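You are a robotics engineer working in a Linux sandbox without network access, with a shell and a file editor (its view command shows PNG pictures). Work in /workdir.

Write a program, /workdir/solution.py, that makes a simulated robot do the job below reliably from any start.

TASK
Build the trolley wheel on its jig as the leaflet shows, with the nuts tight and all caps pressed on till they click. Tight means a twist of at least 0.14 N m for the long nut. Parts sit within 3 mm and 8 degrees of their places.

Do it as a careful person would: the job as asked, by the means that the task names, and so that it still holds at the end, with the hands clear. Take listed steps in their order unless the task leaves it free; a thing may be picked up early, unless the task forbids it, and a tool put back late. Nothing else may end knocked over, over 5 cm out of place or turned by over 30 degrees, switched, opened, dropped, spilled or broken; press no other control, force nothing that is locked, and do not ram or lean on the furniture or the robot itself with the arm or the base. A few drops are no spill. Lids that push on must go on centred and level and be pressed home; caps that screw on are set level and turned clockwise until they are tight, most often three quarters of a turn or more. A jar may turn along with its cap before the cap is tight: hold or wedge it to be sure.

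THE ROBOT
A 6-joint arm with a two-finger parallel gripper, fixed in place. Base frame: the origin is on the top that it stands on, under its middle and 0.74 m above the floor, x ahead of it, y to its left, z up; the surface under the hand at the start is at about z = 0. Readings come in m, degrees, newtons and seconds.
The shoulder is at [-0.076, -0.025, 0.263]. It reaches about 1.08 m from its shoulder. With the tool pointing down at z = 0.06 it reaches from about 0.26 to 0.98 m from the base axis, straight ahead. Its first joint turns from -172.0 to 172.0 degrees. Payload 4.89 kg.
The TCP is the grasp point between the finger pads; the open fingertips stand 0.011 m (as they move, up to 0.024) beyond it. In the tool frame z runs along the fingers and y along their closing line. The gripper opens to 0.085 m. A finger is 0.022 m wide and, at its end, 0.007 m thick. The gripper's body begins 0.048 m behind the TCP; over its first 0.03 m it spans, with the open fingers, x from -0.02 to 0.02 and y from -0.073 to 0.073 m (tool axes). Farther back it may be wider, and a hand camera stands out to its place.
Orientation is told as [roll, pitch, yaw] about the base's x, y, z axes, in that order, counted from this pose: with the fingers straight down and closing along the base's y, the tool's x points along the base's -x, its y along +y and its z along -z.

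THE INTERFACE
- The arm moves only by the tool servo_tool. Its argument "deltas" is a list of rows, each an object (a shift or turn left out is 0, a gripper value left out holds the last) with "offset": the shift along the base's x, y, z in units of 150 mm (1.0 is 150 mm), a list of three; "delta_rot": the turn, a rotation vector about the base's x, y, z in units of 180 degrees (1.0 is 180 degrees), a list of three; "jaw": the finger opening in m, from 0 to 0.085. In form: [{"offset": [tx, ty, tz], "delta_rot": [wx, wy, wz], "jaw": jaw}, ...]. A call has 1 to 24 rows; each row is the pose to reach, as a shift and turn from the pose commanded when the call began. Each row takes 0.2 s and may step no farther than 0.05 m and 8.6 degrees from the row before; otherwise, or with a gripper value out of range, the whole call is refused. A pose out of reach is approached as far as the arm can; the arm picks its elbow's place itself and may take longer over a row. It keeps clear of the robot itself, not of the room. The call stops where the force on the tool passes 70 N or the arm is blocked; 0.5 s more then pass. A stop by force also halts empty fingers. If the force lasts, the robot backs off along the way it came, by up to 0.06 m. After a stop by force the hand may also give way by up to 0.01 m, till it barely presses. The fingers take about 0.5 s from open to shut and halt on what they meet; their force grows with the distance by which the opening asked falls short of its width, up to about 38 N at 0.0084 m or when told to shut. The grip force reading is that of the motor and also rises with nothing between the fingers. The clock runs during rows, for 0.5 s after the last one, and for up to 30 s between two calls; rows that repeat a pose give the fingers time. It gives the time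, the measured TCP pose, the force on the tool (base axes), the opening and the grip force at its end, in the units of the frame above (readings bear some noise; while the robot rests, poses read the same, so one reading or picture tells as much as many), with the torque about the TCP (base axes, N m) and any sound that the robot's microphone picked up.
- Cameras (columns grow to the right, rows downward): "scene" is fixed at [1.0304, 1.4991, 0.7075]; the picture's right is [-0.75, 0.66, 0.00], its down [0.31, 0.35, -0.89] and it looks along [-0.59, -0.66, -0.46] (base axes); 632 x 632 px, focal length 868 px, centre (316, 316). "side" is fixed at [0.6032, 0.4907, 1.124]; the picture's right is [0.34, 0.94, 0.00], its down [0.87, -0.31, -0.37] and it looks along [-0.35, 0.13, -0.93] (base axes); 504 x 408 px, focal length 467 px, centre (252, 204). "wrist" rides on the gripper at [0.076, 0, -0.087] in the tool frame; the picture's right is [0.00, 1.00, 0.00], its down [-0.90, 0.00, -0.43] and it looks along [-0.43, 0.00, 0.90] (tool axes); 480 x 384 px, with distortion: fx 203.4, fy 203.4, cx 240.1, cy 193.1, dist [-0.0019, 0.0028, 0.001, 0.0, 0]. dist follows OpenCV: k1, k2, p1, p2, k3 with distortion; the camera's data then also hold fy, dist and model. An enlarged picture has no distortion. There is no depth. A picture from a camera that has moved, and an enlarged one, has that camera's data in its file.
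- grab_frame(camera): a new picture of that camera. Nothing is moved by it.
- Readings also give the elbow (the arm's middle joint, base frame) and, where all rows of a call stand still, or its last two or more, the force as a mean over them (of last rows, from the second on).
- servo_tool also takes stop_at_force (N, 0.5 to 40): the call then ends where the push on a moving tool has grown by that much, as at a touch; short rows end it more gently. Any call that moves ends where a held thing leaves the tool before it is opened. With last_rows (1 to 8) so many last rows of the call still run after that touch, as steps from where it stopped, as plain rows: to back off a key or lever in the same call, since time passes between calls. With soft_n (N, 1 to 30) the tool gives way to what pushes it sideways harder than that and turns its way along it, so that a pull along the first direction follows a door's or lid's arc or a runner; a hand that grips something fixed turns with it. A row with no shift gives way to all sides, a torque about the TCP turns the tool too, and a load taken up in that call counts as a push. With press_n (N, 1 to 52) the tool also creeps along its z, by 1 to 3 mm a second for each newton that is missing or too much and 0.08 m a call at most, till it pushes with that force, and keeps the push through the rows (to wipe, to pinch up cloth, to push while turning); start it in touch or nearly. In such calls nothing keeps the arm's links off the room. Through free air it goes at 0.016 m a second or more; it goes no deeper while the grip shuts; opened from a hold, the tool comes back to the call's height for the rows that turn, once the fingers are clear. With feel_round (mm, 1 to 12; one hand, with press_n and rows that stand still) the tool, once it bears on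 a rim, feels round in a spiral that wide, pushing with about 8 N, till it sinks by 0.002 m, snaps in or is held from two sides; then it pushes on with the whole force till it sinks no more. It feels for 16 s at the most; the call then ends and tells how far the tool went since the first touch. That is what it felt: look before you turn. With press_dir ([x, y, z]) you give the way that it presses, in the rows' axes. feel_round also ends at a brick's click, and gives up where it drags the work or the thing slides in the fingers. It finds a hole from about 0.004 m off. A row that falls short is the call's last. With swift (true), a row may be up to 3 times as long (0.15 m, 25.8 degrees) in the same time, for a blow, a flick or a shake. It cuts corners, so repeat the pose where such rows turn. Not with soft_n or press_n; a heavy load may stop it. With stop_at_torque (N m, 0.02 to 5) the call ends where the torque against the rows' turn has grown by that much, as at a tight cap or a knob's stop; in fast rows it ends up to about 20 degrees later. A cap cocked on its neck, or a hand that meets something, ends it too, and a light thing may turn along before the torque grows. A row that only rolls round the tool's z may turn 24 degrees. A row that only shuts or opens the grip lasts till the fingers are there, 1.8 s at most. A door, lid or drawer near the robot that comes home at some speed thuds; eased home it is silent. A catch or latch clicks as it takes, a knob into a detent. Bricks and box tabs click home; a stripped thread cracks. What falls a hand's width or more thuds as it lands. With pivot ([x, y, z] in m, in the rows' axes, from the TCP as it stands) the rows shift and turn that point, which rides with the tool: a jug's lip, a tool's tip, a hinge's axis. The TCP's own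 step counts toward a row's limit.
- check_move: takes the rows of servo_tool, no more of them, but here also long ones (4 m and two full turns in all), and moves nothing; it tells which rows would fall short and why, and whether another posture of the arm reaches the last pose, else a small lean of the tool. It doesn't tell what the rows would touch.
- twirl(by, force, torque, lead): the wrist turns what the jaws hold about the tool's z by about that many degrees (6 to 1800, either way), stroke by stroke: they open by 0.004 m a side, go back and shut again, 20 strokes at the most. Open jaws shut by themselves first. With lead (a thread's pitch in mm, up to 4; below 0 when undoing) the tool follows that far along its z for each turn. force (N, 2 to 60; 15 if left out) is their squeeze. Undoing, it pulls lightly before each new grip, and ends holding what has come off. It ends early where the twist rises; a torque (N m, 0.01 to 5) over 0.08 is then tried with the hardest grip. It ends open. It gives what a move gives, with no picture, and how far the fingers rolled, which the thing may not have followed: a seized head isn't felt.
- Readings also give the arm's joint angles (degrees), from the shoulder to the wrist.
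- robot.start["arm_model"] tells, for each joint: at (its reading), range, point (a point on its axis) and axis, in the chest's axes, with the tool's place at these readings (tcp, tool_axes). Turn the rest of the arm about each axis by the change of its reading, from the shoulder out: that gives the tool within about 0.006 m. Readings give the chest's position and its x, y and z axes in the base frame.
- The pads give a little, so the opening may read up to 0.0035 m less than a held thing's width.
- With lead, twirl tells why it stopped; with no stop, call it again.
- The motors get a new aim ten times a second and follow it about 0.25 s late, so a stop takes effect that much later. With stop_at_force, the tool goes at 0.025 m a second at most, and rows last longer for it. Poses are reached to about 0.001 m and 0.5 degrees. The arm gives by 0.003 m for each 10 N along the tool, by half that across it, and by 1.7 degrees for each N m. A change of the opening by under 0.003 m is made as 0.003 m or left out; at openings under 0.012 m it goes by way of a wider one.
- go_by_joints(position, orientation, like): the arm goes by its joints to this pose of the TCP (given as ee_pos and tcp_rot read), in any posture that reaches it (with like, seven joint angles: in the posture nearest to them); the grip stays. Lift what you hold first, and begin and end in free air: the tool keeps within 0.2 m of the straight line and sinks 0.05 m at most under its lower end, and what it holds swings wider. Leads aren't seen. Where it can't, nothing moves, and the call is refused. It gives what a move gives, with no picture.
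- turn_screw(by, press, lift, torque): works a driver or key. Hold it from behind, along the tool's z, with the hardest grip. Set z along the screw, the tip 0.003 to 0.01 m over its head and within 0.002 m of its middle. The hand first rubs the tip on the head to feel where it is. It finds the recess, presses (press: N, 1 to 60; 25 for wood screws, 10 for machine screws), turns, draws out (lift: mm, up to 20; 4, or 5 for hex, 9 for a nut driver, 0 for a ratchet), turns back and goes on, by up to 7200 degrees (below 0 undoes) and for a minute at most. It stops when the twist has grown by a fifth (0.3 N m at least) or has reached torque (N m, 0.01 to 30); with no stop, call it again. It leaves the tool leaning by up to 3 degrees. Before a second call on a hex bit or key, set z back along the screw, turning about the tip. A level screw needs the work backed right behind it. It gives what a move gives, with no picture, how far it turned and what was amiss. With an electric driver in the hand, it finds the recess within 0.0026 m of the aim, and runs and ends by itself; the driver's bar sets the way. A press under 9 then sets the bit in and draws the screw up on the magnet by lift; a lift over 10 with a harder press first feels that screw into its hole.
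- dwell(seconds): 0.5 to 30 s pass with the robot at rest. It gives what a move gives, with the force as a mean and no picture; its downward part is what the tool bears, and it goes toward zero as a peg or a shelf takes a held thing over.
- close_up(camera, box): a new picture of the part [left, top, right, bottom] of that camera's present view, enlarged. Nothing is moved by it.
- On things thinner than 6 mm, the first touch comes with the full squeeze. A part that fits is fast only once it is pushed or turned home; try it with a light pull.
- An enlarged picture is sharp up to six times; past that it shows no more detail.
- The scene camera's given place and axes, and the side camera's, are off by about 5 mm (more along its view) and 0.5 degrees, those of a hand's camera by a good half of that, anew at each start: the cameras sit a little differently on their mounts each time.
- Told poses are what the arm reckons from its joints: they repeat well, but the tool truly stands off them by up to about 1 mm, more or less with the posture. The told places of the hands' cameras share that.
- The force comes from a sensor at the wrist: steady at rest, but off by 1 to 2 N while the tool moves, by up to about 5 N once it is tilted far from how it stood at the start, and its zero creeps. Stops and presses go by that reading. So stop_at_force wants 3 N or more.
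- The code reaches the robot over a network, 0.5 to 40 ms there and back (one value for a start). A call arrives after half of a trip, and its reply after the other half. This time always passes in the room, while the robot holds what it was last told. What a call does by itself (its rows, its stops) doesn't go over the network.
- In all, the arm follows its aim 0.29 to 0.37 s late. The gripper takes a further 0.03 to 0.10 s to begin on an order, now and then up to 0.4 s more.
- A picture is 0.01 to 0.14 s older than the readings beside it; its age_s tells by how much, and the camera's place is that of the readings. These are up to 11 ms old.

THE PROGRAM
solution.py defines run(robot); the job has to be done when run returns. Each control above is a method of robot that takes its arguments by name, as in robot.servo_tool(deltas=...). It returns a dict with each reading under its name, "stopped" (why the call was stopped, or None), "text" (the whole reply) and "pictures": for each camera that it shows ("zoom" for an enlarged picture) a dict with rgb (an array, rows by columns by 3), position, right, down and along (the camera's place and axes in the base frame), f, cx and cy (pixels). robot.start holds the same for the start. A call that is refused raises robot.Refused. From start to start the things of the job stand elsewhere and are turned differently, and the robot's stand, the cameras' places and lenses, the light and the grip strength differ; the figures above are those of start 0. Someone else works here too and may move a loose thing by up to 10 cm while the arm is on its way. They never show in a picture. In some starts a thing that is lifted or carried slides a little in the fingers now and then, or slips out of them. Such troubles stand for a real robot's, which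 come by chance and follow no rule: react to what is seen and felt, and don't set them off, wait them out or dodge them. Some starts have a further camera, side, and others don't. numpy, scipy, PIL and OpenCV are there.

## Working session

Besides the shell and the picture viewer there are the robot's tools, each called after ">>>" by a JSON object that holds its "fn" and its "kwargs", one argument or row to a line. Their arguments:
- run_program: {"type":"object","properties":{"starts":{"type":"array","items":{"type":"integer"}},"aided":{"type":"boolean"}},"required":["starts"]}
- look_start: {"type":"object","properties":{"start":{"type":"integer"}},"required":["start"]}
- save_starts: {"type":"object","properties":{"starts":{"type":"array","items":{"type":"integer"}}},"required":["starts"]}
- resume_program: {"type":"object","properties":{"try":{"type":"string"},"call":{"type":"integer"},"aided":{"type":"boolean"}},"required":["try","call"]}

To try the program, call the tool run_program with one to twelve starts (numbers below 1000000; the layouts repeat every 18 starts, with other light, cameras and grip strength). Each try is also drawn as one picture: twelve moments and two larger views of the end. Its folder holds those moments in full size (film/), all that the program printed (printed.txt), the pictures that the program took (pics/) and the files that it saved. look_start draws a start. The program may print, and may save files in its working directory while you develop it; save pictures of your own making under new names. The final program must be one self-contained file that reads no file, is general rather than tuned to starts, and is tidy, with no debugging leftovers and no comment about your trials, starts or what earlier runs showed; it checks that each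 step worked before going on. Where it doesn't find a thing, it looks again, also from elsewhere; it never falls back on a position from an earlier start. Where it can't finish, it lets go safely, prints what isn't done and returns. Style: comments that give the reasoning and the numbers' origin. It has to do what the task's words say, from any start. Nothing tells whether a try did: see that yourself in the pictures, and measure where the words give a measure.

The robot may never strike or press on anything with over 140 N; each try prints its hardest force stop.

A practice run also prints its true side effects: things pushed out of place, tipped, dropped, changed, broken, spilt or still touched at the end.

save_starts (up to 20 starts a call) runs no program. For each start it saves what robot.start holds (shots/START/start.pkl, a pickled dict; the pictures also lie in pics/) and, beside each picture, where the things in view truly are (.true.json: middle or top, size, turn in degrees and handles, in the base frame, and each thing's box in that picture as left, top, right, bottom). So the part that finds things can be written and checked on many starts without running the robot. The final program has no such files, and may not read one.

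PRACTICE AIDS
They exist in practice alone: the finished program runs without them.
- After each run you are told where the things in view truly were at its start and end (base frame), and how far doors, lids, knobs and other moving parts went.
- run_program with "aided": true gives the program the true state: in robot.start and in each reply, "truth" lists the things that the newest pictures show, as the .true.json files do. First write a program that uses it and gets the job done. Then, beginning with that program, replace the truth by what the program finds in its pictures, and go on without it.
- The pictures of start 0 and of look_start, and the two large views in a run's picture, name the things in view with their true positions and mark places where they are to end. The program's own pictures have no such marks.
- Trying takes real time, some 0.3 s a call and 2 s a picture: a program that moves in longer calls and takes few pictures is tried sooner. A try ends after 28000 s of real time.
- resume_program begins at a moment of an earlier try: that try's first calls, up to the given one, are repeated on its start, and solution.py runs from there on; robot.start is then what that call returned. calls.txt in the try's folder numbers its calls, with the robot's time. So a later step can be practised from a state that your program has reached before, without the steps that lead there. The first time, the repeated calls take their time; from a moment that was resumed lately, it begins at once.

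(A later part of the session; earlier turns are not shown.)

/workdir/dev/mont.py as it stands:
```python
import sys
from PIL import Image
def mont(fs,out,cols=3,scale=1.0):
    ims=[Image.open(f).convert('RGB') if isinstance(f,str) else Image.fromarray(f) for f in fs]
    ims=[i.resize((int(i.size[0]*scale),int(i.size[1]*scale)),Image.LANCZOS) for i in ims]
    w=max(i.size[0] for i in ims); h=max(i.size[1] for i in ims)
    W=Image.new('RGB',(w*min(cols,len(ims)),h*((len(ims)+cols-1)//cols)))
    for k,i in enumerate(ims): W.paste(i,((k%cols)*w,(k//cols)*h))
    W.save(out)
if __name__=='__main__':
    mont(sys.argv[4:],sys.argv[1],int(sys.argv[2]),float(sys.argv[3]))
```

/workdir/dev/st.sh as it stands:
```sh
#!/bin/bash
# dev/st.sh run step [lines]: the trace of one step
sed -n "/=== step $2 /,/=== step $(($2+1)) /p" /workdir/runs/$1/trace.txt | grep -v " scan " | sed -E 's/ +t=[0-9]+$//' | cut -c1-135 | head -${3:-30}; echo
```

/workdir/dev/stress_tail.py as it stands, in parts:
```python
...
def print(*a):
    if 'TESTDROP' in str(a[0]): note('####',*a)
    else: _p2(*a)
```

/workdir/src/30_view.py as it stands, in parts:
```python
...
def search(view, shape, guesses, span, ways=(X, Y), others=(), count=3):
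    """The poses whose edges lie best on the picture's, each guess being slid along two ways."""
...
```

>>> {"fn": "run_program", "kwargs": {
  "starts": [33,34,35,36,37,38,39,40,41,42,43,44]
}}

```text
start 33: the program ran to its end; ended at 2561 s after 1411 calls; force stops 0; side effects: none; picture: runs/049_start33/film.png
truly, at the start (base frame, m): 
truly, at the end (base frame, m): studded hub middle [0.15, 0.5, 0.077], turned 92.0 degrees; sealed bearing middle [0.15, 0.5, 0.082], turned 61.0 degrees; sealed bearing middle [0.15, 0.5, 0.056], turned -70.0 degrees; spacer tube middle [0.15, 0.5, 0.069], turned 39.0 degrees; rim half middle [0.149, 0.5, 0.058], turned 92.0 degrees; rim half middle [0.149, 0.5, 0.076], turned 2.0 degrees; solid tyre middle [0.149, 0.501, 0.067], turned 153.0 degrees; flat washer middle [0.182, 0.47, 0.071], turned -37.0 degrees; flat washer middle [0.117, 0.53, 0.071], turned 132.0 degrees; flat washer middle [0.12, 0.468, 0.071], turned 71.0 degrees; flat washer middle [0.18, 0.533, 0.071], turned 52.0 degrees; long nut middle [0.182, 0.471, 0.085], turned -4.0 degrees; stud cap middle [0.182, 0.471, 0.107], turned -107.0 degrees; long nut middle [0.117, 0.53, 0.085], turned -6.0 degrees; stud cap middle [0.12, 0.468, 0.107], turned -118.0 degrees; long nut middle [0.18, 0.533, 0.085], turned 0.0 degrees
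[298 t2561] finished

start 34: the program ran to its end; ended at 2587 s after 1391 calls; force stops 0; side effects: none; picture: runs/049_start34/film.png
truly, at the start (base frame, m): 
truly, at the end (base frame, m): studded hub middle [0.15, 0.5, 0.077], turned 90.0 degrees; sealed bearing middle [0.15, 0.5, 0.056], turned 11.0 degrees; sealed bearing middle [0.15, 0.5, 0.082], turned 53.0 degrees; spacer tube middle [0.15, 0.5, 0.069], turned 4.0 degrees; rim half middle [0.15, 0.5, 0.058], turned 90.0 degrees; rim half middle [0.149, 0.501, 0.076], turned 0.0 degrees; solid tyre middle [0.15, 0.501, 0.067], turned 92.0 degrees; flat washer middle [0.118, 0.47, 0.071], turned 129.0 degrees; flat washer middle [0.181, 0.532, 0.071], turned 139.0 degrees; flat washer middle [0.181, 0.469, 0.071], turned 174.0 degrees; flat washer middle [0.119, 0.532, 0.071], turned 62.0 degrees; long nut middle [0.181, 0.469, 0.085], turned -6.0 degrees; stud cap middle [0.119, 0.469, 0.107], turned 21.0 degrees; long nut middle [0.119, 0.531, 0.085], turned -14.0 degrees; stud cap middle [0.181, 0.532, 0.107], turned -168.0 degrees; long nut middle [0.119, 0.469, 0.085], turned -8.0 degrees
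[296 t2587] finished

start 35: the program ran to its end; ended at 2512 s after 1374 calls; force stops 0; side effects: none; picture: runs/049_start35/film.png
truly, at the start (base frame, m): 
truly, at the end (base frame, m): studded hub middle [0.2, 0.5, 0.077], turned -1.0 degrees; sealed bearing middle [0.2, 0.5, 0.082], turned 27.0 degrees; spacer tube middle [0.2, 0.5, 0.069], turned -24.0 degrees; rim half middle [0.2, 0.5, 0.058], turned 89.0 degrees; rim half middle [0.2, 0.5, 0.076], turned -91.0 degrees; solid tyre middle [0.2, 0.5, 0.067], turned 124.0 degrees; flat washer middle [0.231, 0.468, 0.071], turned -30.0 degrees; flat washer middle [0.169, 0.532, 0.071], turned 155.0 degrees; flat washer middle [0.169, 0.47, 0.071], turned 39.0 degrees; flat washer middle [0.231, 0.531, 0.071], turned 70.0 degrees; long nut middle [0.231, 0.531, 0.085], turned -4.0 degrees; stud cap middle [0.169, 0.532, 0.107], turned -105.0 degrees; long nut middle [0.168, 0.469, 0.085], turned -4.0 degrees; stud cap middle [0.231, 0.531, 0.107], turned 162.0 degrees; long nut middle [0.169, 0.532, 0.085], turned -5.0 degrees; stud cap middle [0.168, 0.469, 0.107], turned -81.0 degrees
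[289 t2512] finished

start 36: the program ran to its end; ended at 2604 s after 1447 calls; force stops 0; side effects: none; picture: runs/049_start36/film.png
truly, at the start (base frame, m): 
truly, at the end (base frame, m): studded hub middle [0.2, 0.5, 0.077], turned -90.0 degrees; sealed bearing middle [0.2, 0.5, 0.082], turned -94.0 degrees; sealed bearing middle [0.2, 0.5, 0.056], turned 53.0 degrees; spacer tube middle [0.2, 0.5, 0.069], turned 15.0 degrees; rim half middle [0.2, 0.499, 0.058], turned 90.0 degrees; rim half middle [0.2, 0.5, 0.076], turned 90.0 degrees; solid tyre middle [0.199, 0.5, 0.067], turned 141.0 degrees; flat washer middle [0.169, 0.469, 0.071], turned 130.0 degrees; flat washer middle [0.232, 0.531, 0.071], turned 49.0 degrees; flat washer middle [0.169, 0.531, 0.071], turned 62.0 degrees; flat washer middle [0.231, 0.469, 0.071], turned 174.0 degrees; long nut middle [0.169, 0.469, 0.085], turned -15.0 degrees; stud cap middle [0.169, 0.531, 0.107], turned 65.0 degrees; long nut middle [0.231, 0.469, 0.085], turned -3.0 degrees; stud cap middle [0.169, 0.469, 0.107], turned -116.0 degrees; long nut middle [0.169, 0.531, 0.085], turned -10.0 degrees
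[308 t2604] finished

start 37: the program ran to its end; ended at 5228 s after 4742 calls; force stops 0; side effects: none; picture: runs/049_start37/film.png
truly, at the start (base frame, m): 
truly, at the end (base frame, m): studded hub middle [0.2, 0.5, 0.077], turned -180.0 degrees; sealed bearing middle [0.2, 0.5, 0.056], turned 19.0 degrees; sealed bearing middle [0.2, 0.5, 0.082], turned -155.0 degrees; spacer tube middle [0.2, 0.5, 0.069], turned 168.0 degrees; rim half middle [0.2, 0.5, 0.058], turned 91.0 degrees; rim half middle [0.2, 0.5, 0.076], turned 0.0 degrees; solid tyre middle [0.2, 0.5, 0.067], turned 114.0 degrees; flat washer middle [0.188, 0.474, 0.08], turned 38.0 degrees; flat washer middle [0.231, 0.531, 0.072], turned -39.0 degrees; flat washer middle [0.168, 0.531, 0.072], turned 106.0 degrees; flat washer middle [0.169, 0.468, 0.072], turned 108.0 degrees; long nut middle [0.35, 0.329, 0.009], turned -90.0 degrees; stud cap middle [0.062, 0.781, 0.009], turned -8.0 degrees; long nut middle [0.153, 0.75, 0.009], turned -96.0 degrees; stud cap middle [0.123, 0.82, 0.009], turned 20.0 degrees; long nut middle [0.33, 0.561, 0.009], turned -79.0 degrees
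[69 t328] Trying again: the spacer has moved.
[189 t1102] Trying again: the washer isn't on the wheel.
[263 t1262] Trying again: the washer isn't where it was.
[477 t1713] Trying again: no washer is to be seen.
[673 t2063] Trying again: no washer is to be seen.
[873 t2403] Trying again: no washer is to be seen.
[994 t2603] Trying again: the washer isn't where it was.
[1188 t2949] Trying again: no washer is to be seen.
[1387 t3273] Trying again: no washer is to be seen.
[1577 t3620] Trying again: no washer is to be seen.
[1767 t3961] Trying again: no washer is to be seen.
[1969 t4320] Trying again: no washer is to be seen.
[2088 t4550] Trying again: the washer isn't where it was.
[2285 t4874] Trying again: the washer isn't where it was.
[2486 t5223] Trying again: no washer is to be seen.
[2486 t5223] Stopped: the washer couldn't be mounted. Not mounted: washer, long nut, long nut, long nut, long nut, stud cap, stud cap, stud cap, stud cap, hub cap.
[2486 t5228] finished

start 38: the program ran to its end; ended at 2653 s after 1476 calls; force stops 0; side effects: none; picture: runs/049_start38/film.png
truly, at the start (base frame, m): 
truly, at the end (base frame, m): studded hub middle [0.5, -0.1, 0.077], turned -179.0 degrees; sealed bearing middle [0.5, -0.1, 0.056], turned 92.0 degrees; spacer tube middle [0.5, -0.1, 0.069], turned 142.0 degrees; rim half middle [0.501, -0.1, 0.058], turned 1.0 degrees; rim half middle [0.5, -0.1, 0.076], turned 1.0 degrees; solid tyre middle [0.501, -0.1, 0.067], turned 8.0 degrees; flat washer middle [0.469, -0.132, 0.071], turned -52.0 degrees; flat washer middle [0.531, -0.069, 0.071], turned 120.0 degrees; flat washer middle [0.531, -0.13, 0.071], turned 29.0 degrees; flat washer middle [0.468, -0.07, 0.071], turned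 87.0 degrees; long nut middle [0.468, -0.07, 0.085], turned -98.0 degrees; stud cap middle [0.469, -0.132, 0.107], turned -121.0 degrees; long nut middle [0.469, -0.132, 0.085], turned -100.0 degrees; stud cap middle [0.468, -0.07, 0.107], turned 123.0 degrees; long nut middle [0.53, -0.068, 0.085], turned -96.0 degrees; stud cap middle [0.53, -0.068, 0.107], turned 118.0 degrees
[312 t2653] finished

start 39: the program ran to its end; ended at 2569 s after 1418 calls; force stops 0; side effects: none; picture: runs/049_start39/film.png
truly, at the start (base frame, m): 
truly, at the end (base frame, m): studded hub middle [0.2, 0.45, 0.077], turned 0.0 degrees; sealed bearing middle [0.2, 0.45, 0.056], turned -56.0 degrees; sealed bearing middle [0.2, 0.45, 0.082], turned -65.0 degrees; spacer tube middle [0.2, 0.45, 0.069], turned -34.0 degrees; rim half middle [0.199, 0.45, 0.058], turned 89.0 degrees; rim half middle [0.199, 0.45, 0.076], turned -90.0 degrees; solid tyre middle [0.199, 0.451, 0.067], turned 129.0 degrees; flat washer middle [0.169, 0.419, 0.071], turned 21.0 degrees; flat washer middle [0.231, 0.481, 0.071], turned 49.0 degrees; flat washer middle [0.168, 0.482, 0.071], turned 48.0 degrees; flat washer middle [0.231, 0.419, 0.071], turned 139.0 degrees; long nut middle [0.168, 0.419, 0.085], turned -8.0 degrees; stud cap middle [0.231, 0.419, 0.107], turned 16.0 degrees; long nut middle [0.231, 0.481, 0.085], turned -12.0 degrees; stud cap middle [0.168, 0.419, 0.107], turned 159.0 degrees; long nut middle [0.231, 0.419, 0.085], turned -7.0 degrees
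[66 t293] Trying again: the bearing has moved.
[321 t2570] finished

start 40: the program ran to its end; ended at 2570 s after 1401 calls; force stops 0; side effects: none; picture: runs/049_start40/film.png
truly, at the start (base frame, m): 
truly, at the end (base frame, m): studded hub middle [0.2, 0.501, 0.077], turned 89.0 degrees; sealed bearing middle [0.2, 0.5, 0.082], turned 26.0 degrees; sealed bearing middle [0.2, 0.5, 0.056], turned 7.0 degrees; spacer tube middle [0.2, 0.5, 0.069], turned -42.0 degrees; rim half middle [0.2, 0.5, 0.058], turned 89.0 degrees; rim half middle [0.2, 0.501, 0.076], turned -91.0 degrees; solid tyre middle [0.2, 0.501, 0.067], turned 118.0 degrees; flat washer middle [0.231, 0.47, 0.071], turned -16.0 degrees; flat washer middle [0.17, 0.532, 0.071], turned -1.0 degrees; flat washer middle [0.168, 0.469, 0.071], turned 48.0 degrees; flat washer middle [0.231, 0.531, 0.071], turned 74.0 degrees; long nut middle [0.232, 0.531, 0.085], turned -4.0 degrees; stud cap middle [0.169, 0.47, 0.107], turned -47.0 degrees; long nut middle [0.169, 0.532, 0.085], turned -12.0 degrees; stud cap middle [0.232, 0.531, 0.107], turned 159.0 degrees; long nut middle [0.231, 0.469, 0.085], turned -5.0 degrees
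[71 t390] Trying again: the hub cap has moved.
[306 t2570] finished

start 41: the program ran to its end; ended at 2966 s after 1658 calls; force stops 0; side effects: none; picture: runs/049_start41/film.png
truly, at the start (base frame, m): 
truly, at the end (base frame, m): studded hub middle [0.2, 0.5, 0.077], turned 0.0 degrees; sealed bearing middle [0.2, 0.5, 0.056], turned 112.0 degrees; sealed bearing middle [0.2, 0.5, 0.082], turned -62.0 degrees; spacer tube middle [0.2, 0.5, 0.069], turned 119.0 degrees; rim half middle [0.2, 0.5, 0.058], turned 89.0 degrees; rim half middle [0.2, 0.501, 0.076], turned -91.0 degrees; solid tyre middle [0.2, 0.501, 0.067], turned 149.0 degrees; flat washer middle [0.169, 0.532, 0.071], turned 129.0 degrees; flat washer middle [0.169, 0.469, 0.071], turned -142.0 degrees; flat washer middle [0.231, 0.53, 0.071], turned 50.0 degrees; flat washer middle [0.231, 0.469, 0.071], turned 155.0 degrees; long nut middle [0.231, 0.531, 0.085], turned -3.0 degrees; stud cap middle [0.231, 0.531, 0.107], turned -32.0 degrees; long nut middle [0.169, 0.532, 0.085], turned -10.0 degrees; stud cap middle [0.169, 0.532, 0.107], turned 7.0 degrees; long nut middle [0.231, 0.469, 0.085], turned -7.0 degrees
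[83 t371] Trying again: the bearing isn't on the wheel.
[89 t432] Trying again: the lower rim half has moved.
[161 t812] Trying again: the stud cap slipped out of the fingers.
[185 t908] Trying again: the upper rim half slipped out of the fingers.
[241 t1157] Trying again: the washer slipped out of the fingers.
[407 t2966] finished

start 42: the program ran to its end; ended at 2800 s after 1562 calls; force stops 0; side effects: none; picture: runs/049_start42/film.png
truly, at the start (base frame, m): 
truly, at the end (base frame, m): studded hub middle [0.2, 0.5, 0.077], turned 180.0 degrees; sealed bearing middle [0.2, 0.5, 0.056], turned 105.0 degrees; sealed bearing middle [0.2, 0.5, 0.082], turned -67.0 degrees; spacer tube middle [0.2, 0.5, 0.069], turned -4.0 degrees; rim half middle [0.2, 0.501, 0.058], turned 90.0 degrees; rim half middle [0.199, 0.5, 0.076], turned 90.0 degrees; solid tyre middle [0.2, 0.5, 0.067], turned 115.0 degrees; flat washer middle [0.169, 0.531, 0.071], turned -17.0 degrees; flat washer middle [0.169, 0.469, 0.071], turned 89.0 degrees; flat washer middle [0.231, 0.469, 0.071], turned -85.0 degrees; flat washer middle [0.231, 0.531, 0.071], turned 89.0 degrees; long nut middle [0.169, 0.531, 0.085], turned -8.0 degrees; stud cap middle [0.231, 0.531, 0.107], turned 3.0 degrees; long nut middle [0.231, 0.469, 0.085], turned -7.0 degrees; stud cap middle [0.231, 0.469, 0.107], turned 128.0 degrees; long nut middle [0.169, 0.469, 0.085], turned -8.0 degrees
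[72 t341] Trying again: the bearing isn't on the wheel.
[119 t525] Trying again: no bearing is to be seen.
[138 t691] Trying again: the fingers shut to 0.0381 m, not on the hub cap.
[372 t2800] finished

start 43: the program ran to its end; ended at 2457 s after 1367 calls; force stops 1, the hardest at 70 N; side effects: none; picture: runs/049_start43/film.png
truly, at the start (base frame, m): studded hub middle [0.097, 0.606, 0.031], turned 168.0 degrees; sealed bearing middle [0.082, 0.458, 0.004], turned 37.0 degrees; sealed bearing middle [0.347, 0.583, 0.004], turned -163.0 degrees; spacer tube middle [0.395, 0.354, 0.009], turned 157.0 degrees; rim half middle [0.128, 0.915, 0.009], turned 101.0 degrees; rim half middle [0.336, 0.933, 0.009], turned 116.0 degrees; solid tyre middle [0.119, 0.233, 0.025], turned 91.0 degrees; flat washer middle [0.367, 0.653, 0.019], turned 90.0 degrees; flat washer middle [0.319, 0.653, 0.019], turned 90.0 degrees; flat washer middle [0.271, 0.653, 0.019], turned 90.0 degrees; flat washer middle [0.223, 0.653, 0.019], turned 90.0 degrees; long nut middle [0.339, 0.786, 0.009], turned -83.0 degrees; stud cap middle [0.147, 0.717, 0.009], turned -82.0 degrees; long nut middle [0.317, 0.349, 0.009], turned -19.0 degrees; stud cap middle [0.276, 0.577, 0.009], turned -153.0 degrees; long nut middle [0.345, 0.453, 0.009], turned -91.0 degrees
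truly, at the end (base frame, m): studded hub middle [0.2, 0.501, 0.077], turned 180.0 degrees; sealed bearing middle [0.2, 0.5, 0.056], turned 27.0 degrees; sealed bearing middle [0.2, 0.5, 0.082], turned -124.0 degrees; spacer tube middle [0.2, 0.5, 0.069], turned -172.0 degrees; rim half middle [0.2, 0.501, 0.058], turned 90.0 degrees; rim half middle [0.2, 0.501, 0.076], turned 89.0 degrees; solid tyre middle [0.201, 0.501, 0.067], turned 97.0 degrees; flat washer middle [0.231, 0.47, 0.071], turned -131.0 degrees; flat washer middle [0.169, 0.532, 0.071], turned -172.0 degrees; flat washer middle [0.168, 0.469, 0.071], turned -141.0 degrees; flat washer middle [0.231, 0.532, 0.071], turned 89.0 degrees; long nut middle [0.231, 0.469, 0.085], turned -3.0 degrees; stud cap middle [0.169, 0.47, 0.107], turned -113.0 degrees; long nut middle [0.169, 0.47, 0.085], turned -4.0 degrees; stud cap middle [0.231, 0.469, 0.107], turned 162.0 degrees; long nut middle [0.231, 0.532, 0.085], turned -14.0 degrees
[31 t98] Trying again: the hub slipped out of the fingers.
[308 t2456] finished

start 44: the program ran to its end; ended at 2738 s after 1511 calls; force stops 0; side effects: none; picture: runs/049_start44/film.png
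truly, at the start (base frame, m): studded hub middle [0.084, 0.704, 0.031], turned 97.0 degrees; sealed bearing middle [0.203, 0.602, 0.004], turned 133.0 degrees; sealed bearing middle [0.043, 0.505, 0.004], turned -158.0 degrees; spacer tube middle [0.322, 0.501, 0.009], turned -166.0 degrees; rim half middle [0.055, 0.892, 0.009], turned 103.0 degrees; rim half middle [0.278, 0.924, 0.009], turned 165.0 degrees; solid tyre middle [0.243, 0.211, 0.025], turned 84.0 degrees; flat washer middle [0.367, 0.653, 0.019], turned 90.0 degrees; flat washer middle [0.319, 0.653, 0.019], turned 90.0 degrees; flat washer middle [0.271, 0.653, 0.019], turned 90.0 degrees; flat washer middle [0.223, 0.653, 0.019], turned 90.0 degrees; long nut middle [0.308, 0.725, 0.017], turned 97.0 degrees; stud cap middle [0.35, 0.361, 0.009], turned -46.0 degrees; long nut middle [0.163, 0.386, 0.009], turned -57.0 degrees; stud cap middle [0.297, 0.558, 0.009], turned -80.0 degrees; long nut middle [0.037, 0.574, 0.009], turned 153.0 degrees
truly, at the end (base frame, m): studded hub middle [0.2, 0.5, 0.077], turned 90.0 degrees; sealed bearing middle [0.2, 0.5, 0.056], turned 141.0 degrees; sealed bearing middle [0.2, 0.5, 0.082], turned -180.0 degrees; spacer tube middle [0.2, 0.5, 0.069], turned -157.0 degrees; rim half middle [0.199, 0.5, 0.058], turned 90.0 degrees; rim half middle [0.2, 0.501, 0.076], turned 180.0 degrees; solid tyre middle [0.199, 0.5, 0.067], turned 122.0 degrees; flat washer middle [0.168, 0.532, 0.071], turned -141.0 degrees; flat washer middle [0.168, 0.468, 0.071], turned -140.0 degrees; flat washer middle [0.231, 0.469, 0.071], turned -26.0 degrees; flat washer middle [0.231, 0.532, 0.071], turned 50.0 degrees; long nut middle [0.169, 0.531, 0.085], turned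 -12.0 degrees; stud cap middle [0.169, 0.469, 0.107], turned 14.0 degrees; long nut middle [0.231, 0.469, 0.085], turned -3.0 degrees; stud cap middle [0.169, 0.531, 0.107], turned -77.0 degrees; long nut middle [0.231, 0.531, 0.085], turned -4.0 degrees
[78 t389] Trying again: the lower rim half slipped out of the fingers.
[142 t730] Trying again: the long nut slipped out of the fingers.
[351 t2738] finished
```

```bash
cd /workdir && dev/st.sh 049_start37 10 45; grep -c . runs/049_start37/trace.txt; ls runs/049_start37 | grep -v '^v'
```

```text
=== step 10 washer clock 1713 call 1338
#### Trying again: no washer is to be seen.
  [477] on washer [231.3, 470.1, 77.1] yaw 45.1 tilt 1.1 m=0.16
   on: colour 0.19 depth -9.3 off 1.2
  [521] inspect washer [202.9, 499.4, 88.2] yaw -62.9 tilt 57.9 m=0.49
  [523] inspect washer [208.3, 504.2, 77.8] yaw -68.5 tilt 59.4 m=0.79
  [525] inspect washer [202.1, 508.4, 79.0] yaw -0.1 tilt 61.2 m=0.39
  [527] inspect washer [452.4, 776.7, 16.6] yaw -51.4 tilt 66.8 m=0.18
  [529] inspect washer [449.7, 276.4, -0.0] yaw 0.0 tilt 0.0 m=0.18
  [531] inspect washer [450.4, 796.9, 4.7] yaw 53.3 tilt 69.4 m=0.24
  [590] inspect washer [196.4, 498.9, 86.0] yaw 0.0 tilt 0.0 m=0.45
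  [592] inspect washer [202.8, 499.1, 83.0] yaw -127.4 tilt 38.6 m=0.52
  [594] inspect washer [196.4, 494.0, 79.0] yaw -206.5 tilt 56.9 m=0.66
  [596] inspect washer [203.1, 758.6, 0.5] yaw 61.7 tilt 55.8 m=0.51
  [598] inspect washer [203.3, 500.2, 82.7] yaw -150.0 tilt 27.0 m=0.53
  [600] inspect washer [199.9, 401.3, 81.5] yaw -170.3 tilt 73.0 m=0.16
  [661] inspect washer [183.6, 407.9, 91.0] yaw -0.0 tilt 0.0 m=0.18
  [663] inspect washer [391.0, 704.0, -8.1] yaw -84.6 tilt 69.5 m=0.17
  [665] inspect washer [199.9, 403.8, 83.7] yaw -169.4 tilt 48.2 m=0.28
  [667] inspect washer [259.6, 576.6, 84.0] yaw -51.6 tilt 10.0 m=0.17
  [669] inspect washer [63.3, 654.8, 10.0] yaw -87.5 tilt 85.9 m=0.51
  [671] inspect washer [341.8, 326.9, 6.0] yaw -253.3 tilt 36.7 m=0.36
#### Trying again: no washer is to be seen.
  [673] on washer [231.9, 469.2, 66.1] yaw 45.1 tilt 1.5 m=0.32
   on: colour 0.16 depth 1.4 off 0.5
  [719] inspect washer [197.3, 494.9, 80.5] yaw -211.6 tilt 48.6 m=0.45
  [721] inspect washer [205.5, 493.6, 79.2] yaw -149.0 tilt 62.9 m=0.40
  [723] inspect washer [197.2, 499.7, 85.5] yaw 0.0 tilt 0.0 m=0.50
  [725] inspect washer [200.2, 493.1, 78.8] yaw -188.0 tilt 52.8 m=0.48
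  [727] inspect washer [450.5, 282.3, -5.5] yaw -138.2 tilt 74.8 m=0.24
  [729] inspect washer [439.0, 225.7, -6.1] yaw 79.6 tilt 79.3 m=0.25
  [790] inspect washer [380.8, 638.6, 0.0] yaw 0.0 tilt 0.0 m=0.47
  [792] inspect washer [201.6, 498.9, 86.0] yaw 0.0 tilt 0.0 m=0.50
  [794] inspect washer [200.2, 757.3, 4.4] yaw 83.6 tilt 81.6 m=0.54
  [796] inspect washer [200.6, 503.1, 86.0] yaw 0.0 tilt 0.0 m=0.43
  [798] inspect washer [198.3, 502.1, 84.0] yaw 42.8 tilt 56.0 m=0.66
  [800] inspect washer [199.7, 498.9, 84.5] yaw 0.0 tilt 0.0 m=0.54
  [861] inspect washer [385.6, 684.7, 21.3] yaw 84.0 tilt 72.9 m=0.28
  [863] inspect washer [209.9, 766.8, -12.3] yaw 43.0 tilt 48.0 m=0.41
  [865] inspect washer [260.0, 576.4, 84.5] yaw 0.0 tilt 0.0 m=0.26
  [867] inspect washer [392.9, 295.5, -0.0] yaw 0.0 tilt 0.0 m=0.02
  [869] inspect washer [198.9, 401.0, 81.9] yaw -196.1 tilt 64.5 m=0.38
  [871] inspect washer [343.5, 330.2, 5.2] yaw 59.8 tilt 25.1 m=0.38
#### Trying again: no washer is to be seen.
  [873] on washer [231.8, 469.2, 66.2] yaw 45.1 tilt 1.4 m=0.32

2376
calls.txt
film
film.png
log.pkl
moves.txt
pics
printed.txt
solution.py
state0.pkl
state1.pkl
state10.pkl
state2.pkl
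state3.pkl
state4.pkl
state5.pkl
state6.pkl
state7.pkl
state8.pkl
state9.pkl
state_end.pkl
trace.txt
```

View /workdir/runs/049_start37/film.png

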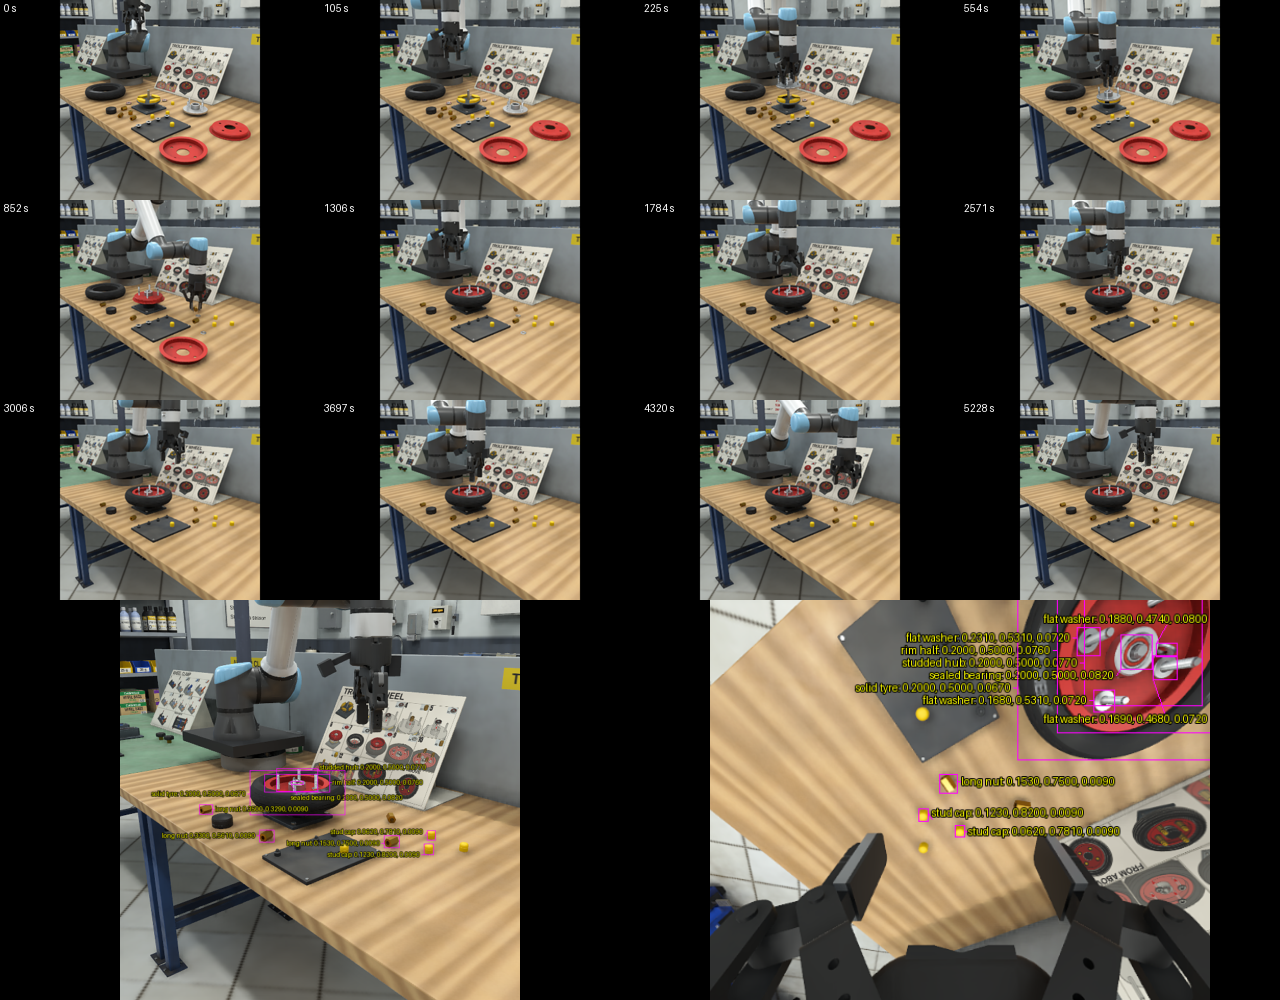

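```bash
cd /workdir && dev/st.sh 049_start37 7 40; grep -E '^\[18[3-9]\]' runs/049_start37/moves.txt | cut -c1-210; cd runs/049_start37; python3 ../../dev/mont.py ../../tmp/a.png 3 1 v184.jpg v185.jpg v186.jpg v187.jpg v523.jpg v524.jpg
```

```text
=== step 7 washer clock 993 call 717
  [172] inspect washer [320.0, 653.4, 17.0] yaw -0.0 tilt 0.0 m=0.98
  [174] glance washer [320.4, 653.3, 17.0] yaw 0.0 tilt 0.0 m=0.90
   down [ 0.5 -0.  -0. ] cost 2.4646322079509747e-07
  [175] held washer [319.9, 654.1, 44.8] yaw 0.0 tilt 0.3 m=0.96
   held d [-0.6 -0.6  0.2] rot [ 0.2  0.2 -0. ] w 21.9
  [176] held washer [231.2, 531.5, 115.6] yaw -129.7 tilt 0.2 m=0.88
   held d [ 0.3  0.4 -0.6] rot [ 0.1  0.1 -0. ] w 21.9
  [177] wheel hub [200.4, 500.3, 45.5] yaw 45.1 tilt 0.0 m=0.85
   insert washer short 0.0 err [-0.7 -0.1  0. ] [ 0.1 -0.3 -0.1] [ 1.1  0.  -0.1]
  [178] on washer [231.7, 531.2, 69.5] yaw 45.1 tilt 0.6 m=0.93
   on: colour 0.84 depth 1.2 off 0.6
  [180] wheel hub [200.1, 500.0, 45.5] yaw 45.0 tilt 0.0 m=0.96
=== step 8 washer clock 1043 call 755

[183] 1060.0 #764 servo n=20 [] jaw=0.032 p=[367.7, 653.2, 61.6] r=[-0.1, 0.3, 0.1] F=[1.5, 0.1, 0.1] M=[-0.01, 0.21, 0.02] w=0.0321 
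[184] 1060.9 #766 servo n=1 [] jaw=None p=[367.5, 653.2, 61.6] r=[0.0, -0.4, -0.3] F=[1.3, -0.1, -0.3] M=[0.04, 0.2, 0.03] w=0.0321 
[184] 1062.2 #767 servo n=3 [] jaw=None p=[367.7, 653.4, 60.4] r=[0.0, -0.2, -0.3] F=[1.1, -0.2, -0.4] M=[0.04, 0.16, 0.03] w=0.0321 
[184] 1063.5 #768 servo n=3 [] jaw=None p=[367.5, 653.2, 61.6] r=[-0.1, 0.3, 0.1] F=[0.9, -0.3, -0.1] M=[0.04, 0.15, 0.02] w=0.0321 
[184] 1064.8 #769 servo n=3 [] jaw=None p=[367.4, 653.1, 61.3] r=[-0.1, 0.3, 0.1] F=[1.0, 0.0, 0.1] M=[0.01, 0.15, 0.03] w=0.0321 
[184] 1066.5 #770 servo n=5 ['stop_at_force'] jaw=None p=[367.6, 652.7, 38.7] r=[0.0, -0.4, 0.1] F=[1.0, 0.0, -0.1] M=[0.01, 0.15, 0.04] w=0.0321 
[184] 1067.5 #771 servo n=1 [] jaw=0.018 p=[367.6, 652.6, 38.7] r=[0.0, -0.4, 0.1] F=[1.1, 0.1, 0.3] M=[-0.02, 0.15, 0.03] w=0.0219 
[184] 1069.2 #772 servo n=5 [] jaw=None p=[367.4, 652.7, 66.1] r=[0.0, -0.4, 0.1] F=[1.5, -0.2, -0.6] M=[0.02, 0.22, 0.01] w=0.0219 
[185] 1074.8 #775 servo n=24 [] jaw=None p=[169.9, 468.7, 137.0] r=[0.2, -0.6, 40.2] F=[1.2, -0.1, 0.0] M=[0.05, 0.16, 0.04] w=0.0219 
[187] 1076.0 #778 servo n=1 [] jaw=None p=[170.7, 469.8, 136.1] r=[0.2, -0.7, 40.2] F=[1.0, -0.2, 0.1] M=[0.03, 0.15, 0.03] w=0.0219 
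[187] 1077.2 #779 servo n=3 [] jaw=None p=[171.1, 470.4, 137.3] r=[-0.4, -0.3, 40.2] F=[1.2, -0.4, -0.1] M=[0.05, 0.16, 0.03] w=0.0219 
[187] 1078.5 #780 servo n=3 [] jaw=None p=[171.2, 470.3, 136.1] r=[-0.4, -0.3, 40.2] F=[0.9, -0.1, -0.1] M=[0.02, 0.13, 0.02] w=0.0219 
[187] 1079.8 #781 servo n=3 [] jaw=None p=[170.5, 469.5, 136.8] r=[0.1, -0.2, 40.2] F=[1.1, 0.1, -0.6] M=[-0.01, 0.15, 0.01] w=0.0219 
[187] 1081.1 #782 servo n=3 [] jaw=None p=[170.9, 469.9, 136.6] r=[0.2, -0.7, 40.2] F=[1.5, -0.5, -0.1] M=[0.07, 0.22, 0.02] w=0.0219 
[187] 1082.9 #783 servo n=11 ['stop_at_force'] jaw=None p=[170.7, 469.6, 125.0] r=[0.2, -0.7, 40.2] F=[1.0, -0.1, -0.4] M=[0.03, 0.14, 0.02] w=0.0219 stopped in row 6: the force on the tool changed by as much a
[187] 1090.0 #784 servo n=2 ['press_n', 'press_dir', 'feel_round'] jaw=None p=[168.5, 468.1, 115.0] r=[0.1, -0.8, 40.2] F=[1.1, -0.4, 0.1] M=[0.06, 0.17, 0.02] w=0.0167 stopped in row 2: the held thing left the
[187] 1091.1 #785 servo n=1 [] jaw=0.0217 p=[168.3, 468.3, 115.1] r=[0.1, -0.8, 40.2] F=[1.3, -0.1, 0.0] M=[0.03, 0.19, 0.02] w=0.0216 
[187] 1092.4 #786 servo n=3 [] jaw=None p=[168.4, 468.2, 150.6] r=[0.1, -0.8, 40.2] F=[1.5, -0.3, -0.5] M=[0.06, 0.21, 0.0] w=0.0216 
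[187] 1095.0 #788 servo n=9 [] jaw=0.085 p=[213.3, 494.1, 160.6] r=[-0.1, -0.1, 30.0] F=[1.1, -0.3, -0.3] M=[0.05, 0.14, 0.03] w=0.0853 
[187] 1100.5 #791 servo n=24 [] jaw=0.085 p=[171.9, 471.1, 162.2] r=[0.1, 0.0, 173.4] F=[1.3, -0.1, -0.4] M=[0.04, 0.22, 0.03] w=0.0853 
[187] 1101.8 #792 servo n=3 [] jaw=0.085 p=[170.2, 469.4, 162.0] r=[0.1, 0.0, 179.8] F=[1.3, -0.2, 0.5] M=[0.04, 0.21, 0.01] w=0.0853 
[189] 1103.0 #794 servo n=1 [] jaw=0.085 p=[170.2, 469.4, 162.0] r=[0.1, 0.0, 179.8] F=[0.8, 0.2, 0.3] M=[0.0, 0.14, 0.02] w=0.0853 
[189] 1104.3 #795 servo n=3 [] jaw=None p=[170.3, 469.3, 196.7] r=[0.0, 0.0, 179.8] F=[0.9, -0.6, -0.2] M=[0.07, 0.14, 0.0] w=0.0853 
[189] 1106.9 #797 servo n=9 [] jaw=0.085 p=[119.4, 469.4, 160.8] r=[0.1, 0.1, -179.7] F=[1.2, -0.2, 0.1] M=[0.03, 0.17, 0.02] w=0.0853 
[189] 1112.5 #800 servo n=24 [] jaw=0.085 p=[167.9, 468.9, 161.2] r=[0.0, -0.2, 36.7] F=[1.1, -0.4, -0.2] M=[0.06, 0.17, 0.02] w=0.0853 
[189] 1113.8 #801 servo n=3 [] jaw=0.085 p=[170.4, 469.2, 161.1] r=[0.0, -0.1, 30.1] F=[1.1, -0.1, -0.6] M=[0.0, 0.16, 0.02] w=0.0853 
```

View /workdir/tmp/a.png

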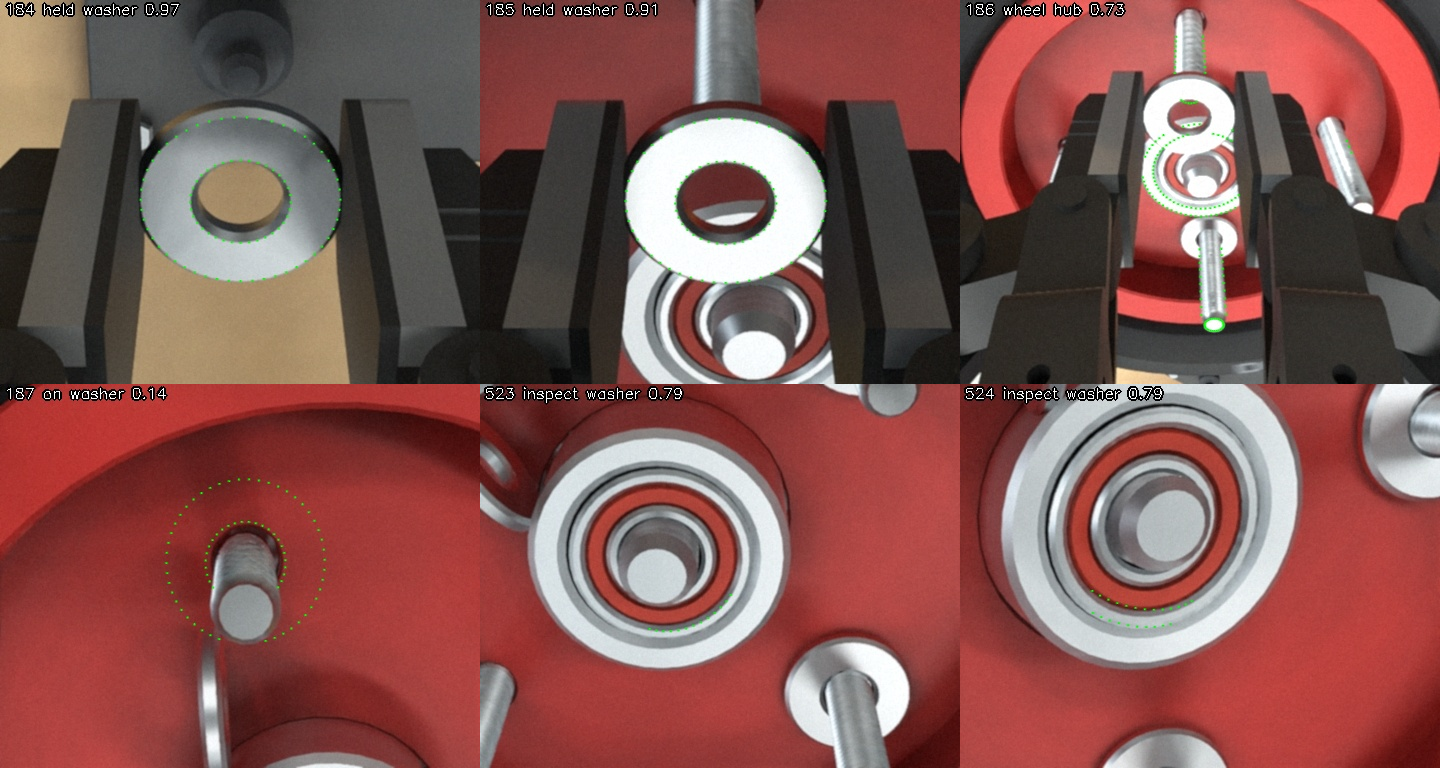

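```bash
cd /workdir && dev/st.sh 049_start37 8 14; grep -h -B1 "insert washer" runs/04[289]_*/trace.txt | grep -v '^--' | paste - - | sed -E 's/.*(wheel hub|held d).* m=([0-9.]+).*insert washer/m=\2/' | awk '{print}' | python3 -c "
import sys,re,numpy as np
R=[]
for l in sys.stdin:
    m=re.search(r'short (\S+) err \[(.*?)\] \[(.*?)\]',l); mm=re.match(r'm=(\S+)',l)
    e=np.array(m[2].split(),float)[:2]; d=np.array(m[3].split(),float)[:2]
    R.append((float(m[1]),np.linalg.norm(e),np.linalg.norm(d),float(mm[1]) if mm else -1))
R=np.array(R); print(len(R),'misses',(R[:,0]>12).sum()); print(np.round(R[R[:,0]>0.5],2)); print(np.percentile(R[:,1],[10,50,90,99]),np.percentile(R[:,2],[10,50,90,99]),np.percentile(R[:,3],[1,10,50]))
"; grep -H -B1 -A2 "felt round" runs/04[789]_*/trace.txt | grep -v '^--' | sed -E 's/runs\/([^/]*)\/trace.txt[:-]/\1/' | cut -c1-130 | grep -v "on: col"
```

```text
=== step 8 washer clock 1043 call 755
  [181] inspect washer [367.9, 653.3, 16.5] yaw -0.0 tilt 0.0 m=0.87
  [183] glance washer [367.6, 653.3, 16.5] yaw -0.1 tilt 0.0 m=0.85
   down [ 0.  -0.6 -0.4] cost 0.0
  [184] held washer [366.9, 652.8, 44.3] yaw -0.1 tilt 0.1 m=0.97
   held d [ 0.4 -0.5 -0.4] rot [-0.   0.1  0. ] w 21.9
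  [185] held washer [169.5, 468.4, 115.5] yaw 40.0 tilt 0.3 m=0.91
   held d [ 0.1 -0.2 -0.3] rot [-0.  -0.1  0. ] w 21.9
  [186] wheel hub [201.5, 500.7, 45.5] yaw 45.0 tilt 0.0 m=0.73
   insert washer short 20.5 err [0.4 0.3 0. ] [-0.  -0.4 20.5] [ 1.  -0.1 -0.4]
   !! servo_tool stopped in row 2: the held thing left the tool; the commanded pose is now the measured one
   felt round [-2.2 -1.9 10.5]
  [187] on washer [167.8, 468.2, 78.1] yaw 45.0 tilt 1.1 m=0.14
   on: colour 0.23 depth -9.9 off 2.4

117 misses 5
[[22.3   0.5   0.32  0.95]
 [22.1   0.45  0.32  0.82]
 [20.5   0.5   0.4   0.73]
 [22.3   0.28  0.22  0.91]
 [19.8   0.41  0.32  0.76]]
[0.12485281 0.31622777 0.61794796 0.8880229 ] [0.14142136 0.31622777 0.6033105  0.84470302] [0.7416 0.84   0.9   ]
047_start25   !! servo_tool stopped in row 2: it sank and bears again, or is held from two sides; the commanded pose is now the me
047_start25   felt round [0.4 1.1 1.6]
047_start25  [41] on stud cap [229.9, 533.1, 99.1] yaw 45.5 tilt 0.3 m=0.92  t=21
047_start25   !! servo_tool stopped in row 2: it sank and bears again, or is held from two sides; the commanded pose is now the me
047_start25   felt round [-1.3 -0.6  1.1]
047_start25  [50] on stud cap [167.1, 469.6, 99.0] yaw 45.4 tilt 0.3 m=0.92  t=23
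047_start25   !! servo_tool stopped in row 2: it sank and bears again, or is held from two sides; the commanded pose is now the me
047_start25   felt round [-0.6 -0.6  1.8]
047_start25  [68] on stud cap [229.5, 469.6, 98.9] yaw 45.5 tilt 0.2 m=0.95  t=28
048_start0   !! servo_tool stopped in row 2: it sank and bears again, or is held from two sides; the commanded pose is now the mea
048_start0   felt round [0.4 0.4 1.8]
048_start0  [405] on stud cap [231.9, 531.3, 99.1] yaw 44.7 tilt 0.3 m=0.94  t=258
048_start1   !! servo_tool stopped in row 2: it sank and bears again, or is held from two sides; the commanded pose is now the mea
048_start1   felt round [-0.8 -1.9  1.7]
048_start1  [386] on stud cap [230.6, 530.5, 98.9] yaw 45.4 tilt 0.4 m=0.87  t=252
048_start11   !! servo_tool stopped in row 2: it sank and bears again, or is held from two sides; the commanded pose is now the me
048_start11   felt round [ 0.1 -1.2 -0.8]
048_start11  [76] on spacer [200.3, 499.8, 84.5] yaw 45.1 tilt 0.5 m=0.96  t=56
048_start13   !! servo_tool stopped in row 2: it sank and bears again, or is held from two sides; the commanded pose is now the me
048_start13   felt round [-0.6 -2.4  1.9]
048_start13  [794] on stud cap [168.6, 468.7, 99.7] yaw 45.1 tilt 0.3 m=0.82  t=623
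048_start13   !! servo_tool stopped in row 2: it sank and bears again, or is held from two sides; the commanded pose is now the me
048_start13   felt round [-7.3  0.6  0.4]
048_start13  [803] on stud cap [169.9, 530.3, 85.6] yaw 44.9 tilt 7.7 m=0.50  t=625
048_start13   !! servo_tool stopped in row 2: it sank and bears again, or is held from two sides; the commanded pose is now the me
048_start13   felt round [ 1.  -1.8  1. ]
048_start13  [877] on stud cap [169.2, 530.7, 98.6] yaw 45.1 tilt 0.3 m=0.84  t=716
048_start13   !! servo_tool stopped in row 2: it sank and bears again, or is held from two sides; the commanded pose is now the me
048_start13   felt round [-0.9  1.6  1.3]
048_start13  [915] on stud cap [231.4, 470.5, 98.7] yaw 45.1 tilt 1.0 m=0.83  t=738
048_start4   !! servo_tool stopped in row 2: it sank and bears again, or is held from two sides; the commanded pose is now the mea
048_start4   felt round [  0.6  -0.3 -14. ]
048_start4  [481] on long nut [232.7, 531.8, 80.1] yaw -265.7 tilt 0.1 m=0.89  t=290
048_start4   !! servo_tool stopped in row 2: it sank and bears again, or is held from two sides; the commanded pose is now the mea
048_start4   felt round [-2.2  0.3  2.3]
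048_start4  [612] on stud cap [231.0, 531.7, 99.0] yaw 44.2 tilt 1.5 m=0.91  t=371
048_start4   !! servo_tool stopped in row 2: it sank and bears again, or is held from two sides; the commanded pose is now the mea
048_start4   felt round [ 0.3 -1.2  1.8]
048_start4  [621] on stud cap [169.6, 469.5, 98.6] yaw 44.2 tilt 0.3 m=0.92  t=373
048_start4   !! servo_tool stopped in row 2: it sank and bears again, or is held from two sides; the commanded pose is now the mea
048_start4   felt round [-0.7 -1.   2.3]
048_start4  [630] on stud cap [169.1, 531.9, 100.0] yaw 44.2 tilt 0.2 m=0.92  t=375
049_start33   !! servo_tool stopped in row 2: it sank and bears again, or is held from two sides; the commanded pose is now the me
049_start33   felt round [-2.1  1.2  1.6]
049_start33  [259] on stud cap [179.6, 532.2, 99.4] yaw 45.0 tilt 0.2 m=0.96  t=103
049_start33   !! servo_tool stopped in row 2: it sank and bears again, or is held from two sides; the commanded pose is now the me
049_start33   felt round [ 1.2 -1.4  1.1]
049_start33  [268] on stud cap [119.8, 468.2, 99.2] yaw 45.0 tilt 0.3 m=0.89  t=105
049_start33   !! servo_tool stopped in row 2: it sank and bears again, or is held from two sides; the commanded pose is now the me
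049_start33   felt round [-2.1 -0.8  2.1]
049_start33  [277] on stud cap [117.3, 530.2, 99.4] yaw 45.0 tilt 0.3 m=0.95  t=107
049_start33   !! servo_tool stopped in row 2: it sank and bears again, or is held from two sides; the commanded pose is now the me
049_start33   felt round [0.8 0.3 1.9]
049_start33  [286] on stud cap [182.0, 470.8, 99.2] yaw 45.0 tilt 0.3 m=0.94  t=110
049_start34   !! servo_tool stopped in row 2: it sank and bears again, or is held from two sides; the commanded pose is now the me
049_start34   felt round [  0.4  -0.4 -14.8]
049_start34  [184] on long nut [119.2, 469.3, 79.2] yaw 87.9 tilt 0.1 m=0.96  t=65
049_start35   !! servo_tool stopped in row 2: it sank and bears again, or is held from two sides; the commanded pose is now the me
049_start35   felt round [-0.4  0.3  2.1]
049_start35  [250] on stud cap [231.1, 531.2, 99.1] yaw 44.3 tilt 0.1 m=0.96  t=97
049_start36   insert long nut short 12.2 err [0. 0. 0.] [ 0.1  0.  12.2] [ 0.6 -2.7 -0.5]
049_start36   felt round [  0.9  -1.7 -14.8]
049_start36  [193] on long nut [167.2, 469.3, 79.4] yaw -267.4 tilt 0.0 m=0.96  t=68
049_start36   !! servo_tool stopped in row 2: it sank and bears again, or is held from two sides; the commanded pose is now the me
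049_start36   felt round [ 0.5 -0.2  1.7]
049_start36  [278] on stud cap [168.8, 468.9, 98.4] yaw 44.1 tilt 0.3 m=0.93  t=104
049_start36   !! servo_tool stopped in row 2: it sank and bears again, or is held from two sides; the commanded pose is now the me
049_start36   felt round [ 1.7 -0.7  2.5]
049_start36  [287] on stud cap [169.7, 530.0, 99.0] yaw 44.1 tilt 0.3 m=0.96  t=106
049_start37   !! servo_tool stopped in row 2: it sank and bears again, or is held from two sides; the commanded pose is now the me
049_start37   felt round [ 0.1 -1.4 -0.4]
049_start37  [97] on spacer [200.8, 500.3, 83.7] yaw 45.0 tilt 0.9 m=0.88  t=59
049_start37   !! servo_tool stopped in row 2: the held thing left the tool; the commanded pose is now the measured one
049_start37   felt round [-2.2 -1.9 10.5]
049_start37  [187] on washer [167.8, 468.2, 78.1] yaw 45.0 tilt 1.1 m=0.14  t=83
049_start37   !! servo_tool stopped in row 2: it sank and bears again, or is held from two sides; the commanded pose is now the me
049_start37   felt round [ -0.5  -1.5 -12.9]
049_start37  [465] on washer [169.4, 468.4, 68.7] yaw 44.9 tilt 0.2 m=0.94  t=178
049_start38   !! servo_tool stopped in row 2: it sank and bears again, or is held from two sides; the commanded pose is now the me
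049_start38   felt round [ -0.8   0.5 -12.8]
049_start38  [156] on washer [469.7, -68.6, 69.6] yaw 44.7 tilt 0.2 m=0.95  t=97
049_start38   !! servo_tool stopped in row 2: it sank and bears again, or is held from two sides; the commanded pose is now the me
049_start38   felt round [  1.9   1.6 -14.4]
049_start38  [240] on long nut [531.8, -131.3, 80.2] yaw 52.9 tilt 0.3 m=0.97  t=126
049_start38   !! servo_tool stopped in row 2: it sank and bears again, or is held from two sides; the commanded pose is now the me
049_start38   felt round [-0.2  2.9  2. ]
049_start38  [300] on stud cap [531.5, -130.2, 99.9] yaw 45.0 tilt 0.4 m=0.92  t=147
049_start38   !! servo_tool stopped in row 2: it sank and bears again, or is held from two sides; the commanded pose is now the me
049_start38   felt round [-0.8 -0.7  1.7]
049_start38  [309] on hub cap [500.0, -100.7, 78.7] yaw 45.0 tilt 0.4 m=0.91  t=151
049_start41   !! servo_tool stopped in row 2: it sank and bears again, or is held from two sides; the commanded pose is now the me
049_start41   felt round [-0.6 -0.   2.3]
049_start41  [395] on stud cap [230.7, 468.6, 99.2] yaw 44.7 tilt 0.5 m=0.90  t=194
049_start43   !! servo_tool stopped in row 2: it sank and bears again, or is held from two sides; the commanded pose is now the me
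049_start43   felt round [-0.2 -0.   1.2]
049_start43  [278] on stud cap [168.2, 470.2, 98.7] yaw 44.8 tilt 0.3 m=0.95  t=111
049_start44   insert long nut short 11.5 err [0. 0. 0.] [ 0.   0.2 11.5] [ 2.   0.1 -1.3]
049_start44   felt round [ -1.4  -0.7 -15.1]
049_start44  [259] on long nut [169.3, 531.6, 79.5] yaw 86.2 tilt 0.1 m=0.92  t=107
```

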